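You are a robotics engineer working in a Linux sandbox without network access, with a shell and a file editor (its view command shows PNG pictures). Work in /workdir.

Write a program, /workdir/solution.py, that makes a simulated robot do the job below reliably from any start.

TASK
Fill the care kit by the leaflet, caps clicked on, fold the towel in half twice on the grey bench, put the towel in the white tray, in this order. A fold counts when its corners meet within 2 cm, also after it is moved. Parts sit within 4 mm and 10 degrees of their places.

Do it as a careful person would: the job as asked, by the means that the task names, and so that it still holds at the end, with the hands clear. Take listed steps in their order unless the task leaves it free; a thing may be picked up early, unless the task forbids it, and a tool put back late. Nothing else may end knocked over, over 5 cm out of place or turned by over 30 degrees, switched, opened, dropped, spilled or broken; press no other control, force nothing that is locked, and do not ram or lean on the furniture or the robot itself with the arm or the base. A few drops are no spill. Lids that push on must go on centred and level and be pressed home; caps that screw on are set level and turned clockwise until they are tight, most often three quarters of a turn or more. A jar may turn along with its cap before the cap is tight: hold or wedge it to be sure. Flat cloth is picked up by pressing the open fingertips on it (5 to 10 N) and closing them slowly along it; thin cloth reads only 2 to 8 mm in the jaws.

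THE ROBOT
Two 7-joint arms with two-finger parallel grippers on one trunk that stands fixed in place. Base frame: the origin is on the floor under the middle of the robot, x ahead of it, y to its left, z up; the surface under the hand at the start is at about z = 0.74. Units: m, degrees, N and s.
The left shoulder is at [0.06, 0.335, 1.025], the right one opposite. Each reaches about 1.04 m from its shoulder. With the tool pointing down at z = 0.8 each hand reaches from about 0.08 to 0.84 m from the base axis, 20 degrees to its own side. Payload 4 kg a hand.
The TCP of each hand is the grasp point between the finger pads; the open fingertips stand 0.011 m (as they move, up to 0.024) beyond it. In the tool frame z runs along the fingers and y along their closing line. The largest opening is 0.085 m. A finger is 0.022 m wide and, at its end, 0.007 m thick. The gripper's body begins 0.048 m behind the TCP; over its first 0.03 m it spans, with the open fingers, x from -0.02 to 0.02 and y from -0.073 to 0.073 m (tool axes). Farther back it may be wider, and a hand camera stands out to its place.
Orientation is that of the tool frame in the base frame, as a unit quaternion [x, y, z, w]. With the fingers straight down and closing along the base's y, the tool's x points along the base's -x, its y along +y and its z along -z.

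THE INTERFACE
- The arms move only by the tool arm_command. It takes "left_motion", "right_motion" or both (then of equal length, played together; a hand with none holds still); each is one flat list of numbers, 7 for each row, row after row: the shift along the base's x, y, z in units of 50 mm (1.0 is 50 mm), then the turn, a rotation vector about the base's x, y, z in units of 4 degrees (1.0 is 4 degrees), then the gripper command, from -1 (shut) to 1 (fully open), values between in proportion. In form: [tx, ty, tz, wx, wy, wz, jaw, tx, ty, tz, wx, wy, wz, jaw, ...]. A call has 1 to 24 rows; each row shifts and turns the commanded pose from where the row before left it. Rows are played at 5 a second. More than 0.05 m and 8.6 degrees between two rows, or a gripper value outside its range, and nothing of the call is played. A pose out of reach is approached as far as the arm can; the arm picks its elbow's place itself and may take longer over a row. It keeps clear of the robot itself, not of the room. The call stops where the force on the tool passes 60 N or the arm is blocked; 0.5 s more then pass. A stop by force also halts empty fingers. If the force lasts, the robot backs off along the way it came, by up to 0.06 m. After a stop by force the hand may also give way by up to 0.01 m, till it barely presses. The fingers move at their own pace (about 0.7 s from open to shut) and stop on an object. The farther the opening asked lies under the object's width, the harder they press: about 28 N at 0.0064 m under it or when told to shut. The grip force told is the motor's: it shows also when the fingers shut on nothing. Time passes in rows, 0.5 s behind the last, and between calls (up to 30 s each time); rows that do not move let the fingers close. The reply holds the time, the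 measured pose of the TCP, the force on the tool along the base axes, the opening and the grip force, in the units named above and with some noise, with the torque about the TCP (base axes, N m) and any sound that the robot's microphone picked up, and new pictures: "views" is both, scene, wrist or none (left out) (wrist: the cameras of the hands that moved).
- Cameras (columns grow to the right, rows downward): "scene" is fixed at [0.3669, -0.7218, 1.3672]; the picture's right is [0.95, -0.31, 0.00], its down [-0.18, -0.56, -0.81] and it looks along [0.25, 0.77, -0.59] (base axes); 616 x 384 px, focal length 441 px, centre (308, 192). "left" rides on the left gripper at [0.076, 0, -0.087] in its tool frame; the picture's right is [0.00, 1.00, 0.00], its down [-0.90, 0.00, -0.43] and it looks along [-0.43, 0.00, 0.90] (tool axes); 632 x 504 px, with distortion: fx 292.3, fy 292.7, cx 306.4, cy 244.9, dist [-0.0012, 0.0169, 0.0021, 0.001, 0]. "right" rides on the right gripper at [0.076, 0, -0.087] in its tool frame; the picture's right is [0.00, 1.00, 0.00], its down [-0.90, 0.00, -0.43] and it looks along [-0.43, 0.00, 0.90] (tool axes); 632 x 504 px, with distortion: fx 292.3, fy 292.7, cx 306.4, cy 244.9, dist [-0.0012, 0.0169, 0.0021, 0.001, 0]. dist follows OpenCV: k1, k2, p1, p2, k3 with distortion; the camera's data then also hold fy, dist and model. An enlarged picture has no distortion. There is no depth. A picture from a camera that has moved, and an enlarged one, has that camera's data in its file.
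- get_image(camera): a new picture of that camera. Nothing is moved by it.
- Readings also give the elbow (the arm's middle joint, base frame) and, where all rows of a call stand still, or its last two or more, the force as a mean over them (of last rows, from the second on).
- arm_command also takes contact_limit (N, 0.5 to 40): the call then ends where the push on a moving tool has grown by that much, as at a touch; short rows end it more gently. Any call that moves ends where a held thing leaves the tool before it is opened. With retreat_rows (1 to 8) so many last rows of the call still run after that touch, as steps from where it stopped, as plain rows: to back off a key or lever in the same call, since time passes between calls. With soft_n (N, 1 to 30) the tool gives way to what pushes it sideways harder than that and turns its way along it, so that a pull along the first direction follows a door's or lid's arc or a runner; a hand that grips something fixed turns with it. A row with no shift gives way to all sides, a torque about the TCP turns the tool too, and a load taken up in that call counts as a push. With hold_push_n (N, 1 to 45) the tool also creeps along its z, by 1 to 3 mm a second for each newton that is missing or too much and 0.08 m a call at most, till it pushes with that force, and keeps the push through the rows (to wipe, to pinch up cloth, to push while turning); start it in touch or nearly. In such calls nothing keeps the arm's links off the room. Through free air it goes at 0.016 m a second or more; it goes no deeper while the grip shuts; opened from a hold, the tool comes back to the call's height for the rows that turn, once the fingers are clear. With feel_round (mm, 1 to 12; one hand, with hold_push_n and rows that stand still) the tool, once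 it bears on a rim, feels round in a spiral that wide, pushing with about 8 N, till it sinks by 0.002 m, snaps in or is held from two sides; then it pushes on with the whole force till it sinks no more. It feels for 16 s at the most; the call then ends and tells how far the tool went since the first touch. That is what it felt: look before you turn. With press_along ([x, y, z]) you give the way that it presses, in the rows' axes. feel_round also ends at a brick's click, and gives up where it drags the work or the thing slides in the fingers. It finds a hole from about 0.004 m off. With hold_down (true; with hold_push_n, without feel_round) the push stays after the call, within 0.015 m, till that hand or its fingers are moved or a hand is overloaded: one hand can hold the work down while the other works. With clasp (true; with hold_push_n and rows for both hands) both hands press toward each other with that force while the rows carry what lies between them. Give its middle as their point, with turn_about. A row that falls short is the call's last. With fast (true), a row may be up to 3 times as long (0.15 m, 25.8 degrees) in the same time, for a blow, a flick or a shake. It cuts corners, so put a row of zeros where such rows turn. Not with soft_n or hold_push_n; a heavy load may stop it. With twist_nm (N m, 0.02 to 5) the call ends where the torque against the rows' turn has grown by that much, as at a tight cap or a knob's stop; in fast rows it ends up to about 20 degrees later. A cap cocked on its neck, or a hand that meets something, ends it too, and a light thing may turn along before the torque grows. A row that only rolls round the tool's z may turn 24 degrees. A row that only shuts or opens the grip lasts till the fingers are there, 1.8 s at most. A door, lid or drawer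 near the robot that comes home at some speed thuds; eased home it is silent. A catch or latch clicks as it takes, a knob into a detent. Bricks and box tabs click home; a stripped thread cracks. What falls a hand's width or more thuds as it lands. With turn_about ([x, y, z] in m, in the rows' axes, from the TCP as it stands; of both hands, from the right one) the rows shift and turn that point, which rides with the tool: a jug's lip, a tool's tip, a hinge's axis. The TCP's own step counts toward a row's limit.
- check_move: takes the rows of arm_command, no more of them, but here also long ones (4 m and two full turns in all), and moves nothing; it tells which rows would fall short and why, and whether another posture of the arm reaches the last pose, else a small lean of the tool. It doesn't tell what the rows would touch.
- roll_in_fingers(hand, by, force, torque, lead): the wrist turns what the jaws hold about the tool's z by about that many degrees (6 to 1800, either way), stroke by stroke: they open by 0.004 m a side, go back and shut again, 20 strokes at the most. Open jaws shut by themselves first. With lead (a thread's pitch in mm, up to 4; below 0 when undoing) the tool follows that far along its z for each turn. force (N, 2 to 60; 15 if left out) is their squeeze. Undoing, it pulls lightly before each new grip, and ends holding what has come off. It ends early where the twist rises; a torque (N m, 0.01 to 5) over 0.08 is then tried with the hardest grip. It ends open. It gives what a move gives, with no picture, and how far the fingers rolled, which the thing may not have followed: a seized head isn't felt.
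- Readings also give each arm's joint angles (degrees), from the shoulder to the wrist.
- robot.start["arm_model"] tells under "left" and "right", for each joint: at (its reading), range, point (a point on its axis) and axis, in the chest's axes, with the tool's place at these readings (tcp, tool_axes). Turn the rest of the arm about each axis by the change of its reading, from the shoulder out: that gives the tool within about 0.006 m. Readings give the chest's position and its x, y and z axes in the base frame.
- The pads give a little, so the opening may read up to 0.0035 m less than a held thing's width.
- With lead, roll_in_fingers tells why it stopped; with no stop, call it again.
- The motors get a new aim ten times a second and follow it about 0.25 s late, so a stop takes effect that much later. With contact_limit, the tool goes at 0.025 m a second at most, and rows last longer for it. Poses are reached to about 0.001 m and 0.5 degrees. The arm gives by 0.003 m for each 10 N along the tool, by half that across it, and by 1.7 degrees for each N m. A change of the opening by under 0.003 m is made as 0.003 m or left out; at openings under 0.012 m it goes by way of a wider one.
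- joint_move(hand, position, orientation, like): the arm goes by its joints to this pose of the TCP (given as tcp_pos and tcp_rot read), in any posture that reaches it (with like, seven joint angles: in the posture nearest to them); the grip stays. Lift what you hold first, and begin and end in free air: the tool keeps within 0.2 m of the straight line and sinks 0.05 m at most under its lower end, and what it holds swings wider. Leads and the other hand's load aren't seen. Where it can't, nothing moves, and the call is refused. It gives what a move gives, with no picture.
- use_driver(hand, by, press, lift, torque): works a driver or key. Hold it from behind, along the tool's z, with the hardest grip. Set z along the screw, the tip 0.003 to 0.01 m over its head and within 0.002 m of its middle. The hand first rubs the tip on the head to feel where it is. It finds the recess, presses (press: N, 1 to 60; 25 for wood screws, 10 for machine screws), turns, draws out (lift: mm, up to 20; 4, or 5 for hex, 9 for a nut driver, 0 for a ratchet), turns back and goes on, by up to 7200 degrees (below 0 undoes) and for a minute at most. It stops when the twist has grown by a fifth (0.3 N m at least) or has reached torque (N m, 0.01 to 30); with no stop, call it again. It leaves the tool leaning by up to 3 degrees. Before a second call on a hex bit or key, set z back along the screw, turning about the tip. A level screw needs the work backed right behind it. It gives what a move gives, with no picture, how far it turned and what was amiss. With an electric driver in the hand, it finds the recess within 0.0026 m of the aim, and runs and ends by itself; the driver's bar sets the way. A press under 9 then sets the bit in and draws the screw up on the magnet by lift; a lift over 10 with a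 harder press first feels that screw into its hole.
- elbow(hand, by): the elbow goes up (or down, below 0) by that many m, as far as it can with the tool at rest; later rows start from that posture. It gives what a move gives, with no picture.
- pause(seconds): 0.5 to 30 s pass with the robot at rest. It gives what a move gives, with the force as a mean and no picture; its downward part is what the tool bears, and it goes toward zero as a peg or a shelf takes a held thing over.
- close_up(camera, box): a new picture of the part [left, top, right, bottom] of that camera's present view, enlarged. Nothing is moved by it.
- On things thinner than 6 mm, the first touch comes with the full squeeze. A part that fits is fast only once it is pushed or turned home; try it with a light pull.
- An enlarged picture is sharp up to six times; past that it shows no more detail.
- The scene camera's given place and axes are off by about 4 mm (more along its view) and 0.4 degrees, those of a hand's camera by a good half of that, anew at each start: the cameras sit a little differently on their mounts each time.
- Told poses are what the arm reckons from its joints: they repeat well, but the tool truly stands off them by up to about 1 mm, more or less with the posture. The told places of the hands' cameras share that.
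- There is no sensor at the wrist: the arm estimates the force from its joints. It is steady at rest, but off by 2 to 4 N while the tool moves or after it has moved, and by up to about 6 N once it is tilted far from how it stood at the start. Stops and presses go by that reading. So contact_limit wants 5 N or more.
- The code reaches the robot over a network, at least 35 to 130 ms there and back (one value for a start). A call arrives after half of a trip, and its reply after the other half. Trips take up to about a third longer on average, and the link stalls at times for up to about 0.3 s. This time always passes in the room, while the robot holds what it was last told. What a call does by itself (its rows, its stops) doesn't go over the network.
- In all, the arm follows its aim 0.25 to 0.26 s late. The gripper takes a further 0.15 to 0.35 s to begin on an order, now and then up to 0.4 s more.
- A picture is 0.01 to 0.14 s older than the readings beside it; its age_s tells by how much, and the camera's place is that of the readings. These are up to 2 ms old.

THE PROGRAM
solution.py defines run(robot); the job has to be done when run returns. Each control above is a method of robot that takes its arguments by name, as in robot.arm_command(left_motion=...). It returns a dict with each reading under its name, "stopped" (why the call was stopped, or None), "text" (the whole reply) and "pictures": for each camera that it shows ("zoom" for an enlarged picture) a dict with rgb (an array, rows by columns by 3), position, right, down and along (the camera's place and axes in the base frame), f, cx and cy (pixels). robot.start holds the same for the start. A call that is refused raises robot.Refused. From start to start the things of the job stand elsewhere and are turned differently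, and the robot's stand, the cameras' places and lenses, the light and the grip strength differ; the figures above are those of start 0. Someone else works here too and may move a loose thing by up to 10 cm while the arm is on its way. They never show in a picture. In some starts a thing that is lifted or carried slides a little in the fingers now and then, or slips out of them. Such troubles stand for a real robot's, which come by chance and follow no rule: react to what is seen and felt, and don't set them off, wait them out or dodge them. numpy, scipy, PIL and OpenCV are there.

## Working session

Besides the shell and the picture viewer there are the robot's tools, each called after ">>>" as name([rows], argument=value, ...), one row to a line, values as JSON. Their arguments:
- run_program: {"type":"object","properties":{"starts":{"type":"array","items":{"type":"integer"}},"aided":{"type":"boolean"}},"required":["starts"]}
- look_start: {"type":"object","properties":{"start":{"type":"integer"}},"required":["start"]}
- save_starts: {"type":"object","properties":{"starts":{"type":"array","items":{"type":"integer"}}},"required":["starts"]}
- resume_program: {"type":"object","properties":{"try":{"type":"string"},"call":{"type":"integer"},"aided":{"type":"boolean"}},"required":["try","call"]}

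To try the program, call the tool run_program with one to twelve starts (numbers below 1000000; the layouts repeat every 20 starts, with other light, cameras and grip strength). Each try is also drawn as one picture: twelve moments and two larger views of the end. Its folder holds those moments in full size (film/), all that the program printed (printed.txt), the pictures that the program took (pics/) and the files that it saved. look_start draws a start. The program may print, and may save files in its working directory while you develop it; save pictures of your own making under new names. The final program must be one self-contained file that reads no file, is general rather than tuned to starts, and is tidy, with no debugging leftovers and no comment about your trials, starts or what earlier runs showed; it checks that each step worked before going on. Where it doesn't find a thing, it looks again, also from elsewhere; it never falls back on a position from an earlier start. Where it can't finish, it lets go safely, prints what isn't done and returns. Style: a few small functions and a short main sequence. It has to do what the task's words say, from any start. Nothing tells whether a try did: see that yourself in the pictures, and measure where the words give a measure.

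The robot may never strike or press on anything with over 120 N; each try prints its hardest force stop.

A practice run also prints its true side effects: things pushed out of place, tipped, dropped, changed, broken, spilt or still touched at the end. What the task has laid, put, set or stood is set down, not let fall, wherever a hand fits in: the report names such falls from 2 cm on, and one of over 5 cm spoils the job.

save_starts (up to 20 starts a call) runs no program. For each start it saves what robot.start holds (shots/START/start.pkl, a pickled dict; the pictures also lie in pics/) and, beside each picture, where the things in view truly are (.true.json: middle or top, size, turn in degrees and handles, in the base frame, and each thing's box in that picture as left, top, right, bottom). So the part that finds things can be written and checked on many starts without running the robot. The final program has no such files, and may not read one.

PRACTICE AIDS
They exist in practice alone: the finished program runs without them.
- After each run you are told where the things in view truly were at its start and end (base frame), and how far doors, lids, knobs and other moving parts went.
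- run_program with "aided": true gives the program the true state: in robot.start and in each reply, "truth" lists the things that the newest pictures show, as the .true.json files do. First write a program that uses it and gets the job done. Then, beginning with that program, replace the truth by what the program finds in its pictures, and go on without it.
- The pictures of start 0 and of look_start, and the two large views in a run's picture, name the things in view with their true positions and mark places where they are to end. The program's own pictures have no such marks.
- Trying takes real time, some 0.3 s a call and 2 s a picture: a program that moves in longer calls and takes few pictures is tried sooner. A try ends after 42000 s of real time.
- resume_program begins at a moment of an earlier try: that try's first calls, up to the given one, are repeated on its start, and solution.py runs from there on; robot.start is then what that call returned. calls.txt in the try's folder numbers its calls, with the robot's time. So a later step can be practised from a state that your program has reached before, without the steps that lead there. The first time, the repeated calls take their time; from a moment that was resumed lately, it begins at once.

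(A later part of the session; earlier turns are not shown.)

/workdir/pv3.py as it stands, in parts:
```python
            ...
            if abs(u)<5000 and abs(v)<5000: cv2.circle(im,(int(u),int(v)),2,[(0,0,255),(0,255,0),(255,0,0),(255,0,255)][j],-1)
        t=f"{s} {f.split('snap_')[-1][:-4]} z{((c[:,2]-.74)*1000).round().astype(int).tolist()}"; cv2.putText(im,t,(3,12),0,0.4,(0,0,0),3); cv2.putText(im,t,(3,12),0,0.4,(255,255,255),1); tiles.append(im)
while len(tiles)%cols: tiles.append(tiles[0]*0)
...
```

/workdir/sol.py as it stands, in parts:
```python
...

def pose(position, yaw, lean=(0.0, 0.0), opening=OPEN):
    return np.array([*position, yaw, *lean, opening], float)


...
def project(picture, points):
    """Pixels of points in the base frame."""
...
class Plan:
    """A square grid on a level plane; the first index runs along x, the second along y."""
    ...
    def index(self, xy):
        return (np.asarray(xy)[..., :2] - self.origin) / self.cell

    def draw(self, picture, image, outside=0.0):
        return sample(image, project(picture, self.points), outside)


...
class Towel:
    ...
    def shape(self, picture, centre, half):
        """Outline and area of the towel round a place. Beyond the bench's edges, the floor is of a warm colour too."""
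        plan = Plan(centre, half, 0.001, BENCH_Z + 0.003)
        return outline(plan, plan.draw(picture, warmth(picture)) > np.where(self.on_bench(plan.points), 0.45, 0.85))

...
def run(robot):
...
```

```bash
cd /workdir; cat pf.py z2.py; for s in 292 294 295; do echo == $s; grep -n "look area\|Beginning\|SPOILT\|^option.*True\|near err\|edge \|flank \[\|gripped\|rightgrip\|^span" runs/062_start$s/log.txt | cut -c1-170 | sed -e 's/real[0-9]* stop=None//' -e 's/F\[[^]]*\]//g'; done
```

```text
"""pf.py cols width RUN_start:k,k.. : the zoom pairs of the k-th look for the hanging corner"""
import sys,glob,re,cv2,numpy as np
cols,W=int(sys.argv[1]),int(sys.argv[2]); tiles=[]
for a in sys.argv[3:]:
    run,ks=a.split(':'); r,s=run.split('_'); F=sorted(glob.glob(f'runs/{r}_start{s}/pics/*.png')); N=[f.split('_')[-1][:-4] for f in F]
    hits=[i for i in range(len(F)-3) if N[i:i+4]==['right','zoom','right','zoom']]
    for k in map(int,ks.split(',')):
      if k<len(hits):
        for f in (F[hits[k]+1],F[hits[k]+3]):
            im=cv2.resize(cv2.imread(f),(W,int(W*0.8)),interpolation=cv2.INTER_AREA); t=f"{s} #{k}"
            cv2.putText(im,t,(3,12),0,0.42,(0,0,0),3); cv2.putText(im,t,(3,12),0,0.42,(255,255,255),1); tiles.append(im)
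while len(tiles)%cols: tiles.append(tiles[0]*0)
cv2.imwrite('viz/a.png',np.vstack([np.hstack(tiles[i:i+cols]) for i in range(0,len(tiles),cols)])); print(len(tiles))
"""z2.py ncols width  RUN_start:tag:cam[:w] ...  (tag may be regex; cam scene/left/right; w = wide picture)"""
import sys,glob,pickle,re,numpy as np,cv2
from sol import project
cols,W=int(sys.argv[1]),int(sys.argv[2]); tiles=[]
for a in sys.argv[3:]:
    run,tag,cams,*w=a.split(':')
    r,ss=run.split('_')
    for s in ss.split(','):
      for f in sorted(glob.glob(f'runs/{r}_start{s}/snap_*.pkl')):
        name=f.split('snap_')[-1][:-4]
        if not re.fullmatch(r'(\d+_)?('+tag+')(_\\w+)?',name): continue
        d=pickle.load(open(f,'rb'))
        for cam in cams.split(','):
            p=d['wide' if w else 'zoom'].get(cam)
            if p is None: continue
            im=p['rgb'][:,:,::-1].copy(); k=W/im.shape[1]; im=cv2.resize(im,(W,int(W*0.8)),interpolation=cv2.INTER_AREA); ky=im.shape[0]/p['rgb'].shape[0]
            for j,(u,v) in enumerate(project(p,d['corners'])):
                if abs(u)<5000 and abs(v)<5000: cv2.circle(im,(int(u*k),int(v*ky)),2,[(0,0,255),(0,255,0),(255,0,0),(255,0,255)][j],-1)
            cv2.putText(im,f'{s} {name} {cam[0]}',(3,12),0,0.42,(0,0,0),3); cv2.putText(im,f'{s} {name} {cam[0]}',(3,12),0,0.42,(255,255,255),1)
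            tiles.append(im)
while len(tiles)%cols: tiles.append(tiles[0]*0)
cv2.imwrite('viz/a.png',np.vstack([np.hstack(tiles[i:i+cols]) for i in range(0,len(tiles),cols)]))
print(len(tiles))
== 292
144:look area 0.0220 t267.1  |l [0.371, 0.121, 1.09]  w85.3 |r [0.481, -0.261, 1.018]  w84.8
147:option -0.31 [542.0, 96.0] 92 0.115 {'left': 180, 'right': 0} True
155:span 0.202
158:look area 0.0638 t308.2  |l [0.434, 0.058, 1.091]  w85.3 |r [0.481, -0.261, 1.02]  w85.3
161:option 3.66 [442.0, 4.0] 7 0.222 {'left': 180, 'right': 180} True
170:span 0.218
173:look area 0.0822 t348.3  |l [0.432, 0.058, 1.094]  w85.3 |r [0.481, -0.261, 1.02]  w85.3
183:   flank [-16.0, 59.0, -24.0] 0.1
189:   flank [-15.0, 58.0, -24.0] 0.2
195:   flank [-16.0, 59.0, -24.0] 0.1
197:Beginning anew: the right hand did not get the corner
198:look area 0.0672 t382.9  |l [0.433, 0.06, 1.094]  w85.3 |r [0.481, -0.261, 1.02]  w84.5
201:option 4.16 [495.0, 80.0] 70 0.248 {'left': 180, 'right': 180} True
210:span 0.253
213:look area 0.0823 t416.6  |l [0.433, 0.059, 1.092]  w85.3 |r [0.482, -0.261, 1.019]  w85.3
223:   flank [-7.0, -22.0, -18.0] 0.1
225:rightgrip  t439.4  |l [0.369, 0.042, 0.871]  w1.9 |r [0.334, -0.033, 0.808]  w1.6
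235:   edge -0.023 overhang 0.008 0.008
238:gripped    t471.0  |l [0.319, 0.336, 0.75]  w1.9 |r [0.335, 0.056, 0.778]  w1.6
245:span 0.3
252:look area 0.0640 t509.9  |l [0.432, 0.057, 1.093]  w85.3 |r [0.48, -0.261, 1.02]  w84.8
255:option 3.15 [475.0, -2.0] 158 0.222 {'left': 0, 'right': 0} True
263:span 0.238
266:look area 0.0770 t549.8  |l [0.372, 0.12, 1.092]  w83.7 |r [0.481, -0.261, 1.02]  w85.3
269:option 4.02 [425.0, 250.0] 179 0.255 {'left': 0, 'right': 0} True
280:span 0.251
283:look area 0.0827 t588.7  |l [0.371, 0.119, 1.092]  w85.3 |r [0.481, -0.261, 1.02]  w85.3
293:   flank [9.0, -17.0, 7.0] 0.1
295:rightgrip  t614.0  |l [0.355, 0.004, 0.859]  w1.9 |r [0.338, -0.065, 0.834]  w1.6
305:   edge -0.006 overhang 0.022 0.022
308:gripped    t646.3  |l [0.337, 0.334, 0.749]  w1.9 |r [0.335, 0.057, 0.778]  w1.6
315:span 0.246
322:look area 0.0848 t685.9  |l [0.432, 0.058, 1.093]  w85.3 |r [0.48, -0.261, 1.02]  w85.3
332:   flank [19.0, -13.0, -19.0] 0.1
334:rightgrip  t709.6  |l [0.374, 0.039, 0.867]  w2.4 |r [0.357, -0.02, 0.807]  w1.6
344:   edge 0.0 overhang 0.017 0.017
347:gripped    t740.4  |l [0.34, 0.325, 0.758]  w1.6 |r [0.334, 0.047, 0.779]  w1.6
354:span 0.253
359:   near err [([-9, -7], 'z', 11, 'gap', 3), ([-11, 9], 'z', 10, 'gap', 4)] 272
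362:   near err [([-6, -5], 'z', 11, 'gap', 5), ([-5, 7], 'z', 10, 'gap', 3)] 276
379:   edge 0.0 overhang 0.031 0.031
386:gripped    t812.1  |l [0.375, 0.335, 0.75]  w2.7 |r [0.48, -0.55, 1.02]  w85.3
404:   edge 0.0 overhang 0.041 0.03
407:gripped    t858.1  |l [0.366, 0.335, 0.752]  w4.1 |r [0.48, -0.55, 1.02]  w85.3
== 294
143:look area 0.0216 t294.0  |l [0.445, 0.075, 1.094]  w85.1 |r [0.479, -0.305, 1.019]  w85.1
146:option -0.31 [570.0, 102.0] 117 0.106 {'left': 180, 'right': 0} True
154:span 0.152
157:look area 0.0667 t334.1  |l [0.509, 0.109, 1.092]  w85.1 |r [0.479, -0.252, 1.021]  w84.0
167:   flank [35.0, 19.0, -23.0] 2.5
169:rightgrip  t362.7  |l [0.452, 0.063, 0.86]  w6.4 |r [0.461, 0.026, 0.805]  w2.5
175:   flank [46.0, -25.0, -30.0] 4.5
181:   flank [43.0, -19.0, -51.0] 1.2
183:Beginning anew: the right hand did not get the corner
184:look area 0.0457 t381.4  |l [0.509, 0.108, 1.092]  w85.1 |r [0.48, -0.252, 1.021]  w84.8
187:option 2.35 [405.0, 156.0] 103 0.187 {'left': 180, 'right': 0} True
195:span 0.193
198:look area 0.0649 t416.5  |l [0.509, 0.108, 1.092]  w83.2 |r [0.478, -0.249, 1.022]  w85.1
208:   flank [16.0, -22.0, -21.0] 0.1
210:rightgrip  t440.6  |l [0.513, 0.006, 0.872]  w2.8 |r [0.509, -0.073, 0.808]  w1.7
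220:   edge -0.003 overhang 0.023 0.023
223:gripped    t473.0  |l [0.399, 0.387, 0.75]  w1.7 |r [0.392, 0.109, 0.78]  w1.7
230:span 0.242
235:look area 0.0858 t499.7  |l [0.509, 0.11, 1.09]  w85.1 |r [0.48, -0.251, 1.018]  w85.1
245:   flank [33.0, -9.0, -23.0] 0.1
247:rightgrip  t525.1  |l [0.443, 0.096, 0.864]  w2.5 |r [0.45, 0.03, 0.801]  w1.7
257:   edge -0.003 overhang 0.014 0.014
260:gripped    t554.6  |l [0.39, 0.378, 0.755]  w2.0 |r [0.388, 0.096, 0.777]  w1.7
267:span 0.248
272:   near err [([3, 1], 'z', 1, 'gap', 4), ([4, 0], 'z', 2, 'gap', -7)] 289
275:   near err [([2, 1], 'z', 1, 'gap', 3), ([4, 0], 'z', 1, 'gap', -6)] 289
294:   edge 0.0 overhang 0.022 0.022
301:gripped    t630.5  |l [0.449, 0.386, 0.75]  w2.8 |r [0.48, -0.55, 1.02]  w85.1
319:   edge -0.017 overhang 0.033 0.029
322:gripped    t677.4  |l [0.429, 0.387, 0.751]  w4.5 |r [0.48, -0.55, 1.02]  w85.1
== 295
145:look area 0.0220 t284.6  |l [0.419, 0.12, 1.092]  w85.3 |r [0.478, -0.261, 1.02]  w85.3
148:option -0.45 [559.0, 52.0] 97 0.118 {'left': 180, 'right': 0} True
156:span 0.181
159:look area 0.0658 t323.8  |l [0.483, 0.057, 1.093]  w85.3 |r [0.481, -0.262, 1.021]  w83.1
162:option 4.13 [482.0, 186.0] 1 0.246 {'left': 180, 'right': 180} True
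171:span 0.247
174:look area 0.0652 t359.1  |l [0.482, 0.058, 1.093]  w85.3 |r [0.481, -0.26, 1.02]  w85.3
177:option 3.74 [606.0, 139.0] 90 0.257 {'left': 180, 'right': 0} True
186:span 0.257
189:look area 0.0652 t396.7  |l [0.484, 0.058, 1.092]  w84.9 |r [0.48, -0.261, 1.022]  w83.1
192:option 3.76 [602.0, 138.0] 91 0.262 {'left': 180, 'right': 0} True
193:option 2.6 [418.0, 146.0] 83 0.19 {'left': 180, 'right': 180} True
201:span 0.195
```

```bash
cd /workdir; cat > lk.py <<'E'
"""lk.py cols size RUN_s1,s2[:k,k] ... : plan views of the looks (x up, y left) with true corners 0 red,1 green,2 blue,3 magenta"""
import sys,glob,pickle,numpy as np,cv2,dev
from sol import *
cols,W=int(sys.argv[1]),int(sys.argv[2]); tiles=[]
for a in sys.argv[3:]:
    run,*ks=a.split(':'); r,ss=run.split('_')
    for s in ss.split(','):
        F=sorted(glob.glob(f'runs/{r}_start{s}/snap_*_look.pkl'))
        for k,f in enumerate(F):
            if ks and str(k) not in ks[0].split(','): continue
            d=pickle.load(open(f,'rb')); p=d['wide'].get('left')
            if p is None: continue
            c=d['corners']; half=0.115 if k==0 else 0.22; plan=Plan(c.mean(axis=0),half,2*half/W,0.745)
            im=np.ascontiguousarray(plan.draw(p,p['rgb'])[::-1,::-1,::-1])[:W,:W].copy()
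            g=im.astype(np.float32); im=np.clip(g+1.2*(g-cv2.GaussianBlur(g,(0,0),4)),0,255).astype(np.uint8)
            for j,q in enumerate(c):
                i=plan.size-1-plan.index(q); cv2.circle(im,(int(i[1]),int(i[0])),3,[(0,0,255),(0,200,0),(255,0,0),(255,0,255)][j],-1)
            t=f'{s} #{k}'; cv2.putText(im,t,(3,12),0,0.42,(0,0,0),3); cv2.putText(im,t,(3,12),0,0.42,(255,255,255),1); tiles.append(im)
while len(tiles)%cols: tiles.append(tiles[0]*0)
cv2.imwrite('viz/a.png',np.vstack([np.hstack(tiles[i:i+cols]) for i in range(0,len(tiles),cols)])); print(len(tiles))
E
python3 lk.py 6 260 062_292,294,295
```

```text
18
```

View /workdir/viz/a.png

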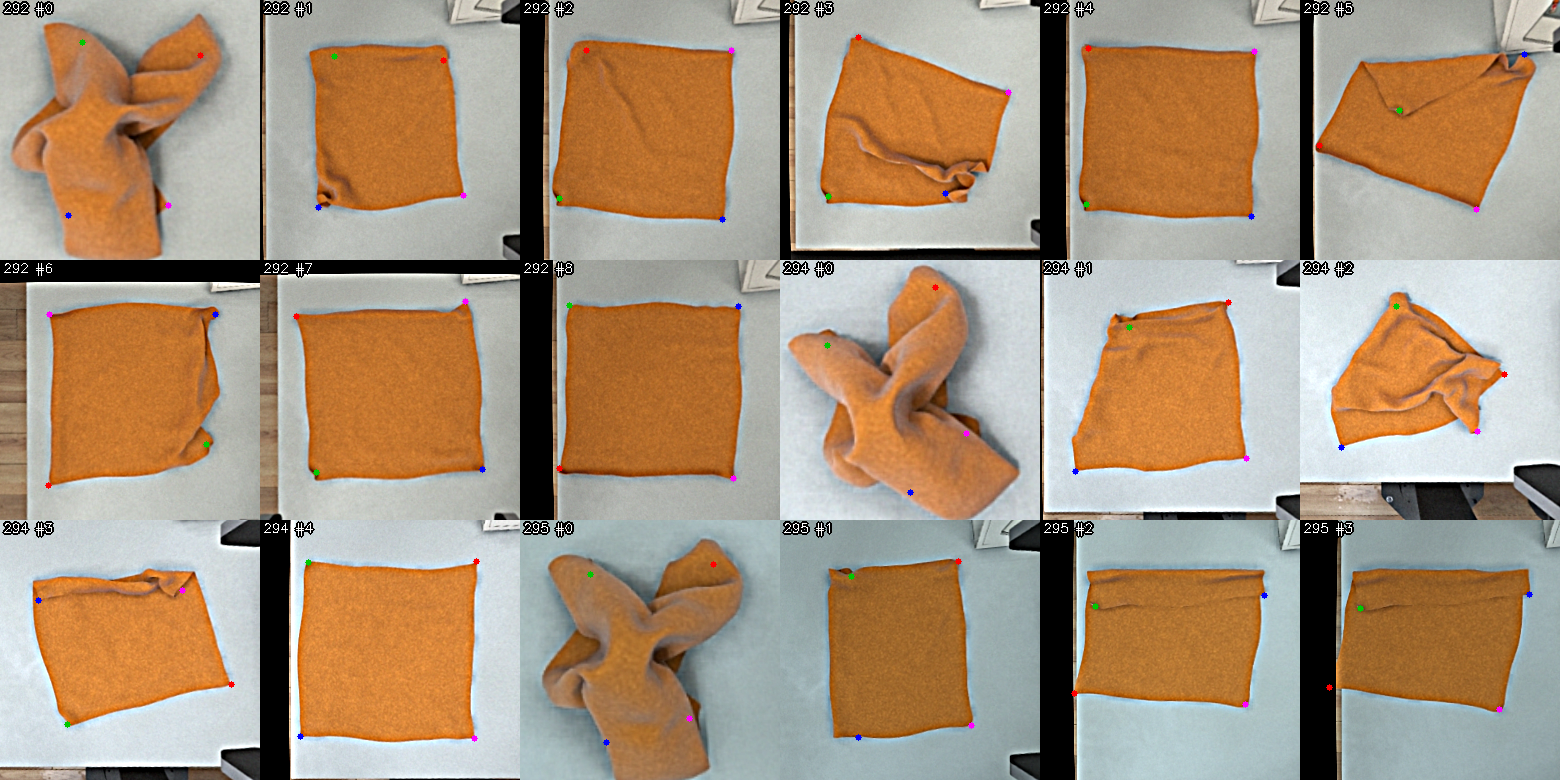

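```bash
cd /workdir; ls runs | sed 's/_start.*//' | uniq -c | tail -8; A=""; for r in 059 060 061 062; do S=$(ls runs | grep "^${r}_" | sed 's/.*start//' | tr '\n' ',' | sed 's/,$//'); A="$A ${r}_$S:1"; done; python3 lk.py 9 190 $A; for r in 059 060 061 062; do for d in runs/${r}_*; do echo -n "$(basename $d | sed 's/_start/ /') "; grep "look area\|^span\|Beginning\|SPOILT\|^pressed\|rightgrip\|FOLD1" $d/log.txt | awk '{ if ($1=="look") printf "L%d ", $3*1000; else if ($1=="span") printf "s%d ", $2*1000; else if ($1=="pressed") printf "P "; else if ($1=="rightgrip") printf "r "; else if ($1=="FOLD1") printf "F1 "; else printf "X(%s) ", $5 $6}'; echo; done; done
```

```text
      1 055
     12 056
     12 057
      1 058
     12 059
     12 060
     12 061
     12 062
45
059 220 L23 P s166 L62 r s243 L75 r s246 F1 
059 221 L22 P s172 L69 r s241 L72 r s257 F1 
059 223 L22 P s159 L73 r s239 L71 X(handdid) L57 P s254 L69 X(row5) L67 r s246 L77 
059 225 L22 P s178 L68 r s247 L85 r s252 F1 
059 226 L22 P s199 L71 r s239 L71 r s248 F1 
059 227 L21 P s171 L68 r s243 L72 r s245 F1 
059 228 L21 P s170 L68 r s242 L73 r s244 F1 
059 229 L22 P s171 L70 r s241 L50 P s244 L58 X(handdid) L52 P s250 L68 
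059 230 L21 P s183 L68 r s240 L70 r s239 F1 
059 231 L22 P s170 L66 r s243 L72 r X(handdid) L51 P s191 L61 
059 235 L22 P s195 L73 r s239 L73 r s243 F1 
059 236 L22 P s157 L61 r s246 L76 r s244 F1 
060 240 L23 P s145 L61 r s240 L74 r s246 F1 
060 241 L22 P s173 L71 r s240 L74 r s246 F1 
060 242 L22 P s165 L65 r s246 L75 r s245 F1 
060 243 L22 P s166 L70 X(handdid) L59 P s161 L75 r X(handdid) L52 P s269 L67 P s195 L69 r X(handdid) L59 P s235 L71 r s251 L81 
060 244 
060 245 L21 P s178 L65 r s243 L83 r s237 F1 
060 247 L21 P s172 L69 r s245 L84 r s245 F1 
060 248 L22 P s155 L66 r s240 L74 r s240 F1 
060 249 L22 P s165 L69 r s240 L74 r s245 F1 
060 252 L22 P s195 L71 r s246 L76 r s249 F1 
060 253 L23 P s178 L70 X(handdid) L58 P s149 L78 r s242 L85 r s243 F1 
060 254 L21 P s175 L66 r X(handdid) L49 P s209 L50 P s164 L70 r s247 L79 r s242 F1 
061 260 L23 P s171 L65 r s247 L85 r s250 F1 
061 261 L22 P s171 L69 r s243 L75 r s242 F1 
061 263 L22 P s160 L73 r s249 L74 r X(handdid) L60 P s264 L75 r s244 L85 r r s253 F1 
061 266 L22 P s187 L71 r s239 L72 r s252 F1 
061 267 
061 270 L21 P s165 L67 r s245 L85 r s248 F1 
061 271 L22 P s148 L72 r s239 L78 r s243 F1 
061 275 L21 P s177 L68 r X(handdid) L48 P s151 L77 r s239 L85 X(handdid) L65 P s246 L83 r s245 L83 r s246 F1 
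061 276 
061 277 L22 P s155 L65 r s239 L75 r s247 F1 
061 278 L22 P s185 L70 r s244 L85 r s245 F1 
061 279 L22 P s181 L70 r s248 L75 r s244 F1 
062 280 L23 P s167 L63 r s243 L84 r s245 F1 
062 281 
062 282 L22 P s184 L68 r s246 L85 r s241 F1 
062 284 
062 285 L22 P s172 L67 r s243 L84 r s242 F1 
062 288 L21 P s147 L65 r s246 L84 r s242 F1 
062 289 L21 P s191 L69 r s244 L84 r s242 F1 
062 291 L22 P s171 L70 r s243 L84 r s243 F1 
062 292 L22 P s202 L63 P s218 L82 X(handdid) L67 P s253 L82 r s300 L64 P s238 L77 P s251 L82 r s246 L84 r s253 F1 
062 293 L23 P s182 L68 r s246 L84 r s248 F1 
062 294 L21 P s152 L66 r X(handdid) L45 P s193 L64 r s242 L85 r s248 F1 
062 295 L22 P s181 L65 P s247 L65 P s257 L65 P s195 
```

View /workdir/viz/a.png

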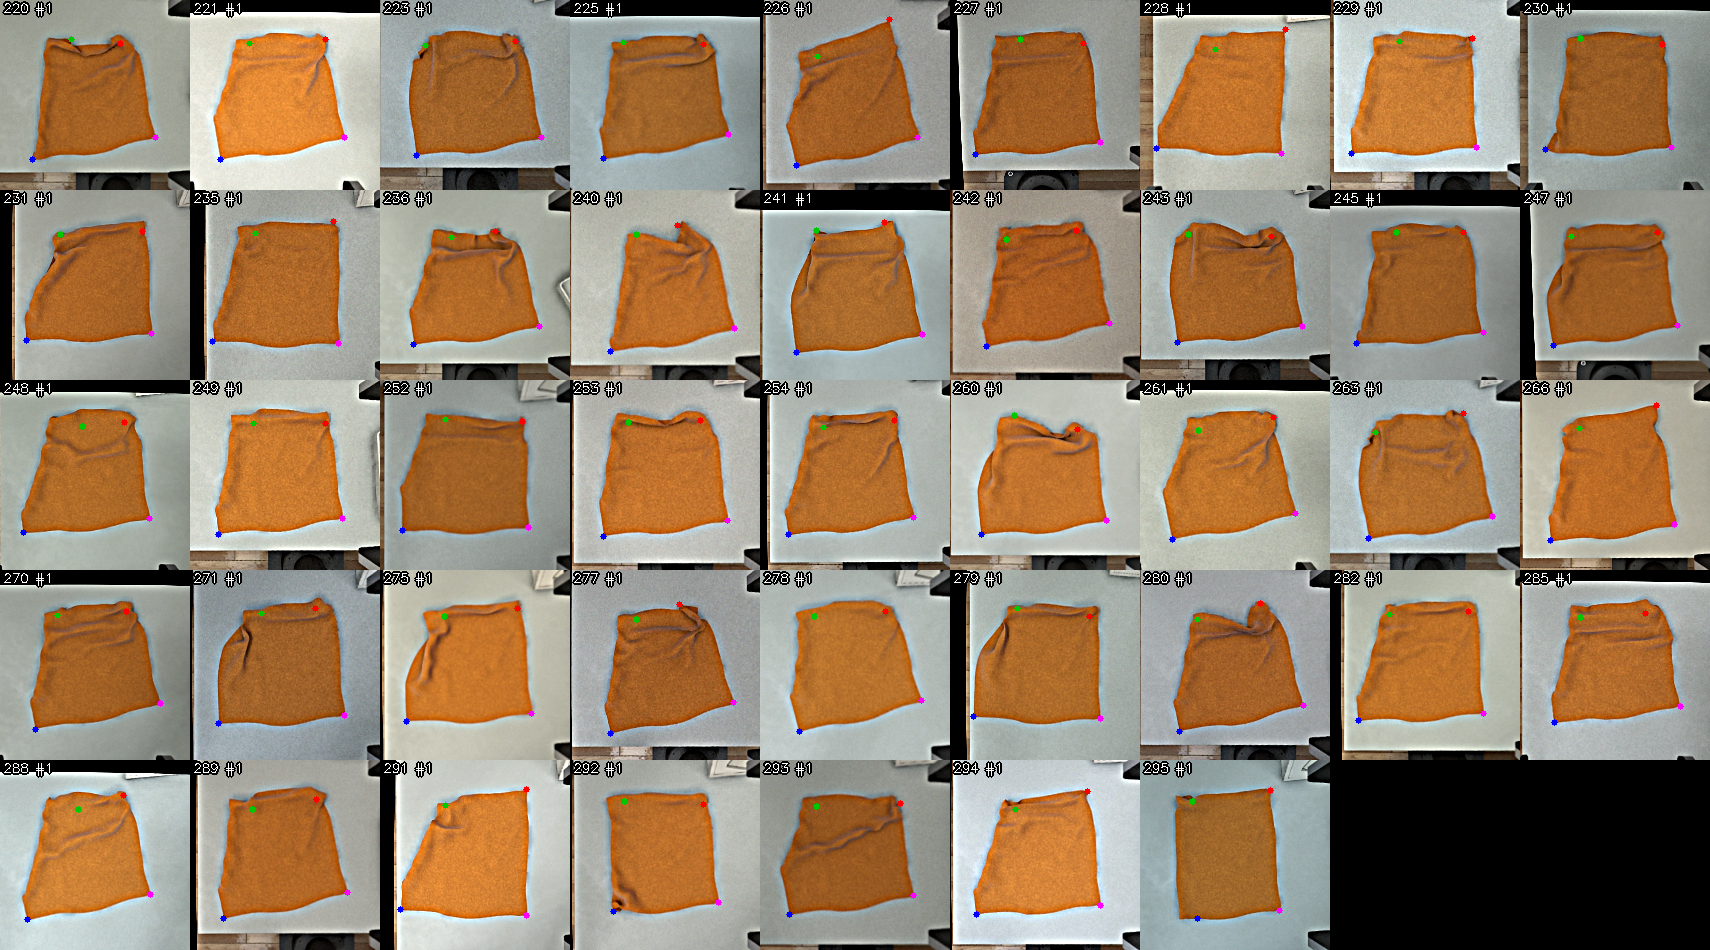

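```bash
cd /workdir; cat > t42.py <<'E'
"""take_right budget: for each try, the left width and the true corner relative to the left fingertips at the first flank look"""
import sys,glob,re,json,numpy as np
for run in sys.argv[1:]:
  for d in sorted(glob.glob(f'runs/{run}_*')):
    L=open(d+'/log.txt').read().split('\n'); out=[]; new=True
    for i,l in enumerate(L):
        if l.startswith('look area'): new=True; area=l.split()[2][3:5]
        if l.startswith('flank') and new:
            new=False; m=re.search(r'\|l (\[.*?\]) F.*? w([\d.]+)',l); p=np.array(json.loads(m[1]))*1000-[0,0,740]; c=np.array(json.loads(L[i+1].split(']]')[0]+']]'))
            k=np.linalg.norm(c-p,axis=1).argmin(); out.append(f"|| L{area} w{m[2]} c{k} {(c[k]-p).round().astype(int).tolist()} z{c[k][2]}")
        if l.startswith('rightgrip'): out.append('r'+l.split(' w')[-1])
        if 'did not get the corner' in l: out.append('XXX')
    if out: print(d[-3:],*out)
E
python3 t42.py 059 060 061 062
```

```text
220 || L62 w2.0 c3 [-12, -74, -67] z53 r1.6 || L75 w2.7 c0 [-57, -61, -41] z79 r2.0
221 || L69 w1.9 c3 [-12, -85, -76] z50 r1.6 || L72 w2.6 c0 [-25, -69, -31] z93 r1.6
223 || L73 w2.1 c3 [-16, -74, -65] z55 r1.7 || L71 w2.3 c0 [-31, 20, 10] z130 XXX || L67 w2.3 c0 [-34, -88, -62] z67 r1.7
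225 || L68 w1.9 c3 [-2, -79, -83] z42 r1.5 || L85 w1.9 c0 [-59, -60, -23] z101 r1.5
226 || L71 w2.1 c3 [5, -67, -67] z53 r1.5 || L71 w2.1 c0 [-30, -77, -53] z64 r1.5
227 || L68 w2.3 c3 [-14, -79, -82] z44 r2.1 || L72 w2.3 c0 [-47, -81, -65] z60 r2.1
228 || L68 w10.4 c3 [-23, -73, -65] z53 r1.6 || L73 w2.3 c0 [-43, -71, -50] z70 r1.6
229 || L70 w1.9 c3 [-5, -71, -89] z37 r2.4 || L58 w2.7 c0 [-37, -80, -24] z101 XXX
230 || L68 w2.1 c3 [-6, -75, -86] z39 r1.5 || L70 w2.5 c3 [20, -47, -69] z56 r1.5
231 || L66 w9.2 c3 [-21, -77, -60] z59 r1.7 || L72 w2.3 c0 [-29, -75, -54] z67 r1.7
235 || L73 w2.6 c3 [-8, -66, -87] z38 r1.6 || L73 w2.6 c0 [-36, -79, -71] z52 r1.6
236 || L61 w2.3 c3 [-6, -71, -69] z52 r1.6 || L76 w2.3 c0 [-51, -67, -44] z76 r1.6
240 || L61 w2.1 c3 [-5, -75, -68] z52 r1.6 || L74 w2.3 c0 [-46, -81, -67] z57 r1.6
241 || L71 w2.6 c3 [-21, -74, -62] z59 r1.7 || L74 w2.3 c0 [-46, -77, -66] z60 r1.7
242 || L65 w8.8 c3 [-12, -76, -65] z55 r1.5 || L75 w2.4 c0 [-58, -71, -53] z73 r1.5
243 || L70 w10.4 c3 [-14, -76, -67] z53 XXX || L75 w2.9 c3 [34, 11, -90] z41 r1.6 || L69 w1.9 c0 [-41, -83, -78] z42 r1.9 || L71 w2.4 c0 [-31, -74, -58] z62 r1.9
245 || L65 w2.0 c3 [-2, -76, -66] z54 r1.7 || L83 w2.5 c0 [-54, -72, -60] z65 r1.7
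247 || L69 w10.5 c3 [-25, -71, -65] z55 r1.6 || L84 w2.3 c0 [-48, -77, -64] z60 r1.6
248 || L66 w2.2 c3 [-12, -74, -67] z52 r1.4 || L74 w2.5 c0 [-54, -77, -58] z66 r1.4
249 || L69 w2.1 c3 [-18, -72, -66] z55 r1.8 || L74 w2.4 c0 [-41, -79, -63] z62 r1.8
252 || L71 w2.2 c3 [-26, -71, -65] z54 r1.5 || L76 w2.2 c0 [-37, -65, -31] z94 r1.5
253 || L70 w2.3 c3 [-20, -71, -65] z56 XXX || L78 w2.3 c3 [48, 44, -96] z35 r1.6 || L85 w2.1 c3 [-22, -75, -84] z41 r2.1
254 || L66 w2.2 c3 [11, -66, -65] z55 r3.0 XXX || L70 w2.2 c3 [-11, -77, -100] z32 r1.9 || L79 w2.2 c0 [-57, -73, -60] z67 r1.9
260 || L65 w2.5 c3 [-14, -72, -68] z53 r2.2 || L85 w2.5 c0 [-50, -75, -63] z62 r2.2
261 || L69 w2.0 c3 [-18, -72, -65] z55 r1.5 || L75 w2.0 c0 [-53, -73, -62] z62 r1.5
263 || L73 w2.0 c3 [-8, -71, -70] z50 r1.6 || L74 w2.3 c0 [-43, -82, -63] z62 r1.6 || L75 w2.3 c0 [-30, -78, -52] z69 r1.6 || L85 w2.0 c3 [-1, -69, -87] z38 r3.2 r2.0
266 || L71 w8.4 c3 [-8, -75, -64] z56 r1.5 || L72 w2.4 c0 [-33, -86, -69] z57 r2.1
270 || L67 w1.9 c3 [-4, -76, -66] z53 r1.5 || L85 w2.5 c0 [-52, -70, -61] z65 r1.5
271 || L72 w2.0 c3 [-16, -73, -68] z53 r1.7 || L78 w2.5 c0 [-45, -79, -67] z58 r1.7
275 || L68 w2.4 c3 [-2, -64, -71] z49 r2.4 XXX || L77 w2.4 c3 [51, 35, -102] z29 r1.6 || L85 w1.9 c3 [7, -63, -89] z36 XXX || L83 w2.4 c3 [-7, -64, -98] z34 r1.9 || L83 w2.4 c0 [-53, -80, -57] z68 r1.9
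277 || L65 w2.0 c3 [-6, -73, -67] z52 r1.5 || L75 w2.4 c0 [-32, -86, -70] z54 r1.5
278 || L70 w2.0 c3 [-2, -75, -68] z52 r1.6 || L85 w2.4 c0 [-53, -75, -56] z69 r1.6
279 || L70 w2.3 c3 [-22, -71, -68] z52 r1.7 || L75 w2.3 c0 [-45, -80, -65] z61 r1.7
280 || L63 w2.3 c3 [-15, -73, -66] z54 r1.6 || L84 w2.3 c0 [-43, -81, -66] z60 r1.6
282 || L68 w9.2 c3 [-19, -75, -65] z56 r1.6 || L85 w2.4 c0 [-55, -75, -54] z72 r1.6
285 || L67 w2.3 c3 [-14, -73, -66] z54 r1.6 || L84 w2.3 c0 [-50, -73, -65] z62 r1.6
288 || L65 w1.9 c3 [4, -74, -69] z52 r1.5 || L84 w1.9 c0 [-41, -76, -66] z60 r1.5
289 || L69 w2.4 c3 [-7, -73, -67] z54 r1.5 || L84 w2.4 c0 [-48, -75, -60] z66 r2.0
291 || L70 w2.0 c3 [-17, -71, -69] z50 r1.5 || L84 w2.4 c0 [-40, -80, -70] z57 r1.5
292 || L82 w2.4 c2 [-62, 10, -14] z108 XXX || L82 w1.9 c2 [-49, -85, -83] z48 r1.6 || L82 w1.9 c2 [-31, -79, -47] z72 r1.6 || L84 w2.4 c3 [-33, -68, -81] z46 r1.6
293 || L68 w2.0 c3 [-15, -73, -65] z55 r1.5 || L84 w2.5 c0 [-37, -87, -61] z65 r2.0
294 || L66 w6.4 c3 [23, -53, -74] z46 r2.5 XXX || L64 w2.8 c0 [-9, -92, -85] z47 r1.7 || L85 w2.5 c3 [-1, -74, -81] z43 r1.7
```

```bash
cd /workdir; python3 pf.py 6 260 062_294:0,1,2 061_275:0,1,2 060_254:0 062_293:0 062_292:0; grep -A16 -m1 "^flank" runs/062_start294/log.txt | cut -c1-180
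```

```text
18
flank      t349.1 real700 stop=None |l [0.452, 0.063, 0.86] F[-1.0, 1.1, 0.5] w6.4 |r [0.459, -0.075, 0.826] F[-0.6, 1.5, 0.5] w70.0
      [[522, -37, 1], [599, 166, 1], [359, 257, 3], [475, 10, 46]] 0.59 0.864
flank      t350.8 real707 stop=None |l [0.452, 0.063, 0.86] F[-1.0, 1.0, 0.4] w6.4 |r [0.409, -0.068, 0.845] F[0.6, 1.2, -1.2] w70.0
      [[522, -37, 1], [599, 166, 1], [359, 257, 3], [475, 10, 46]] 0.59 0.864
   flank [35.0, 19.0, -23.0] 2.5
   tip err [-21, 6, -1]
rightgrip  t362.7 real761 stop=None |l [0.452, 0.063, 0.86] F[-0.6, 0.8, -0.5] w6.4 |r [0.461, 0.026, 0.805] F[-2.2, 1.1, 1.2] w2.5
      [[462, -16, 2], [598, 164, 1], [358, 250, 2], [468, 0, 53]] 0.49 0.863
flank      t366.5 real785 stop=None |l [0.452, 0.063, 0.86] F[-0.2, 0.2, 0.8] w6.4 |r [0.474, -0.077, 0.821] F[-0.9, 2.0, -1.0] w70.0
      [[463, -18, 2], [598, 164, 1], [358, 250, 2], [453, 1, 52]] 0.5 0.863
flank      t368.3 real795 stop=None |l [0.452, 0.063, 0.86] F[-0.1, 0.3, 0.8] w6.4 |r [0.425, -0.07, 0.839] F[-1.0, 0.9, -0.3] w70.0
      [[463, -18, 2], [598, 164, 1], [358, 250, 2], [453, 1, 52]] 0.5 0.863
   flank [46.0, -25.0, -30.0] 4.5
   tip err [11, -29, -14]
flank      t369.6 real803 stop=None |l [0.452, 0.063, 0.86] F[0.2, 0.1, 1.1] w6.4 |r [0.445, -0.073, 0.832] F[-2.0, 1.7, -1.0] w70.0
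      [[463, -18, 2], [598, 164, 1], [358, 250, 2], [453, 1, 52]] 0.5 0.863
flank      t371.3 real812 stop=None |l [0.452, 0.063, 0.86] F[-0.2, -0.1, 1.4] w6.4 |r [0.395, -0.066, 0.85] F[-0.1, 1.6, -1.0] w70.0
```

View /workdir/viz/a.png

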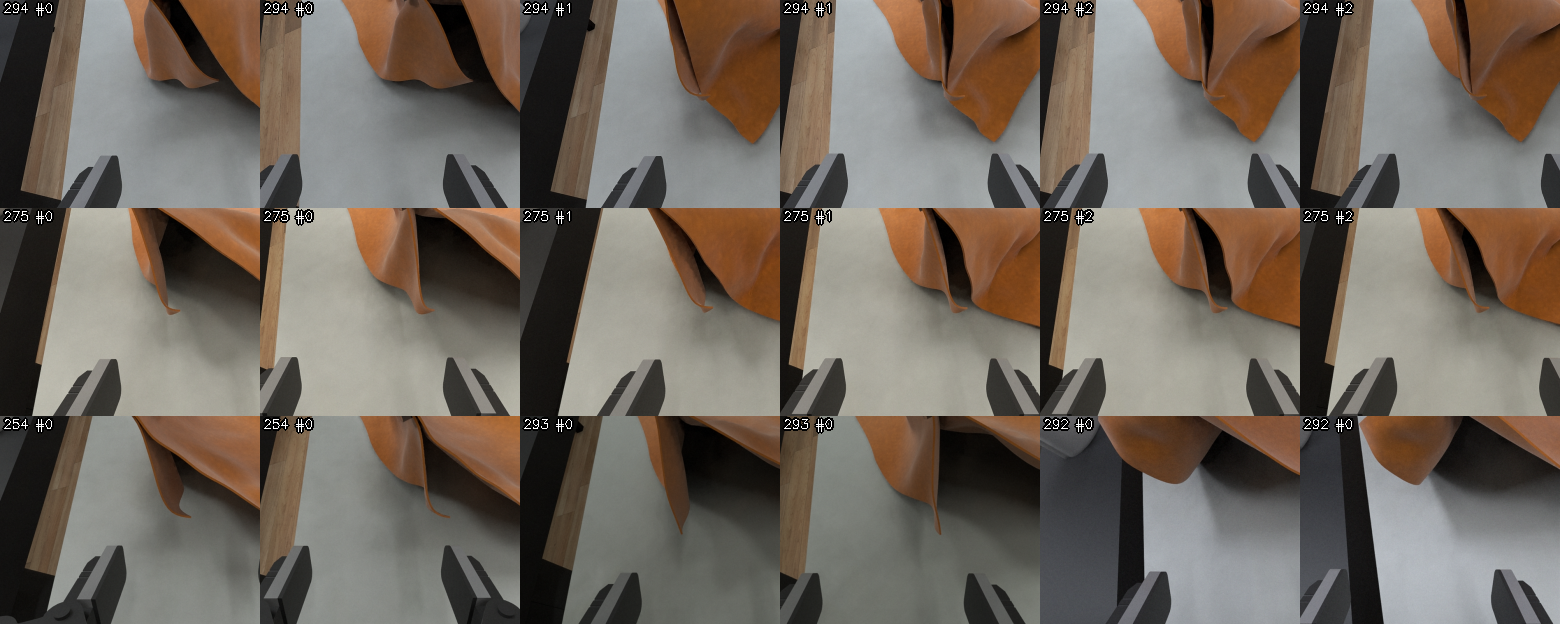

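```bash
cd /workdir; cat > cv.py <<'E'
"""cv.py cols size RUN_s1,s2:tag:corner(s)[:half] ... : plan views round true corners in the snaps (x up, y left); tag is a regex, @k picks the k-th from the end"""
import sys,glob,pickle,re,numpy as np,cv2,dev
from sol import *
cols,W=int(sys.argv[1]),int(sys.argv[2]); tiles=[]
for a in sys.argv[3:]:
    run,tags,cs,*half=a.split(':'); r,ss=run.split('_'); half=float(half[0]) if half else 0.05
    for s in ss.split(','):
      for tag in tags.split(','):
        tag,*k=tag.split('@')
        F=[f for f in sorted(glob.glob(f'runs/{r}_start{s}/snap_*.pkl')) if re.fullmatch(r'\d+_('+tag+')',f.split('snap_')[-1][:-4])]
        if k: F=F[-int(k[0]):][:1]
        for f in F:
            d=pickle.load(open(f,'rb')); c=d['corners']
            for cc in cs:
                at={'L':c[c[:,1].argmax()],'R':c[c[:,1].argmin()],'m':c.mean(axis=0)}.get(cc); at=c[int(cc)] if at is None else at
                P=[p for p in list(d['zoom'].values())+list(d['wide'].values()) if abs(p['along'][2])>0.75 and (project(p,at)>0).all() and (project(p,at)<p['rgb'].shape[1::-1]).all()]
                if not P: continue
                p=max(P,key=lambda p:p['f']/np.linalg.norm(p['position']-at)); plan=Plan(at,half,2*half/W,0.745)
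                im=np.ascontiguousarray(plan.draw(p,p['rgb'])[::-1,::-1,::-1])[:W,:W].copy()
                g=im.astype(np.float32); im=np.clip(g+1.2*(g-cv2.GaussianBlur(g,(0,0),6)),0,255).astype(np.uint8)
                for j,q in enumerate(c):
                    q=p['position']+(q-p['position'])*(0.745-p['position'][2])/(q[2]-p['position'][2])
                    i=plan.size-1-plan.index(q); cv2.circle(im,(int(i[1]),int(i[0])),2,[(0,0,255),(0,200,0),(255,0,0),(255,0,255)][j],-1)
                t=f"{s} {f.split('snap_')[-1][:-4]}"; cv2.putText(im,t,(3,12),0,0.42,(0,0,0),3); cv2.putText(im,t,(3,12),0,0.42,(255,255,255),1); tiles.append(im)
while len(tiles)%cols: tiles.append(tiles[0]*0)
cv2.imwrite('viz/a.png',np.vstack([np.hstack(tiles[i:i+cols]) for i in range(0,len(tiles),cols)])); print(len(tiles))
E
ls runs/062_start294 | grep snap | tr '\n' ' '; python3 cv.py 6 260 062_292,294,280,293:look@1,FOLD1:m:0.2 062_292,294,280,293:find@4,find@3:L:0.07 062_292,294,280,293:FOLD2,END:m
```

```text
snap_00_look.pkl snap_01_lifted.pkl snap_02_look.pkl snap_03_find.pkl snap_04_rightgrip.pkl snap_05_look.pkl snap_06_lifted.pkl snap_07_look.pkl snap_08_find.pkl snap_09_rightgrip.pkl snap_10_find.pkl snap_11_find.pkl snap_12_gripped.pkl snap_13_lifted.pkl snap_14_off.pkl snap_15_look.pkl snap_16_find.pkl snap_17_rightgrip.pkl snap_18_find.pkl snap_19_find.pkl snap_20_gripped.pkl snap_21_lifted.pkl snap_22_arc.pkl snap_23_arc.pkl snap_24_off.pkl snap_25_FOLD1.pkl snap_26_find.pkl snap_27_find.pkl snap_28_find.pkl snap_29_gripped.pkl snap_30_over.pkl snap_31_off.pkl snap_32_find.pkl snap_33_FOLD2.pkl snap_34_find.pkl snap_35_gripped.pkl snap_36_offered.pkl snap_37_combed.pkl snap_38_passed.pkl snap_39_laid.pkl snap_40_off.pkl snap_41_END.pkl 24
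```

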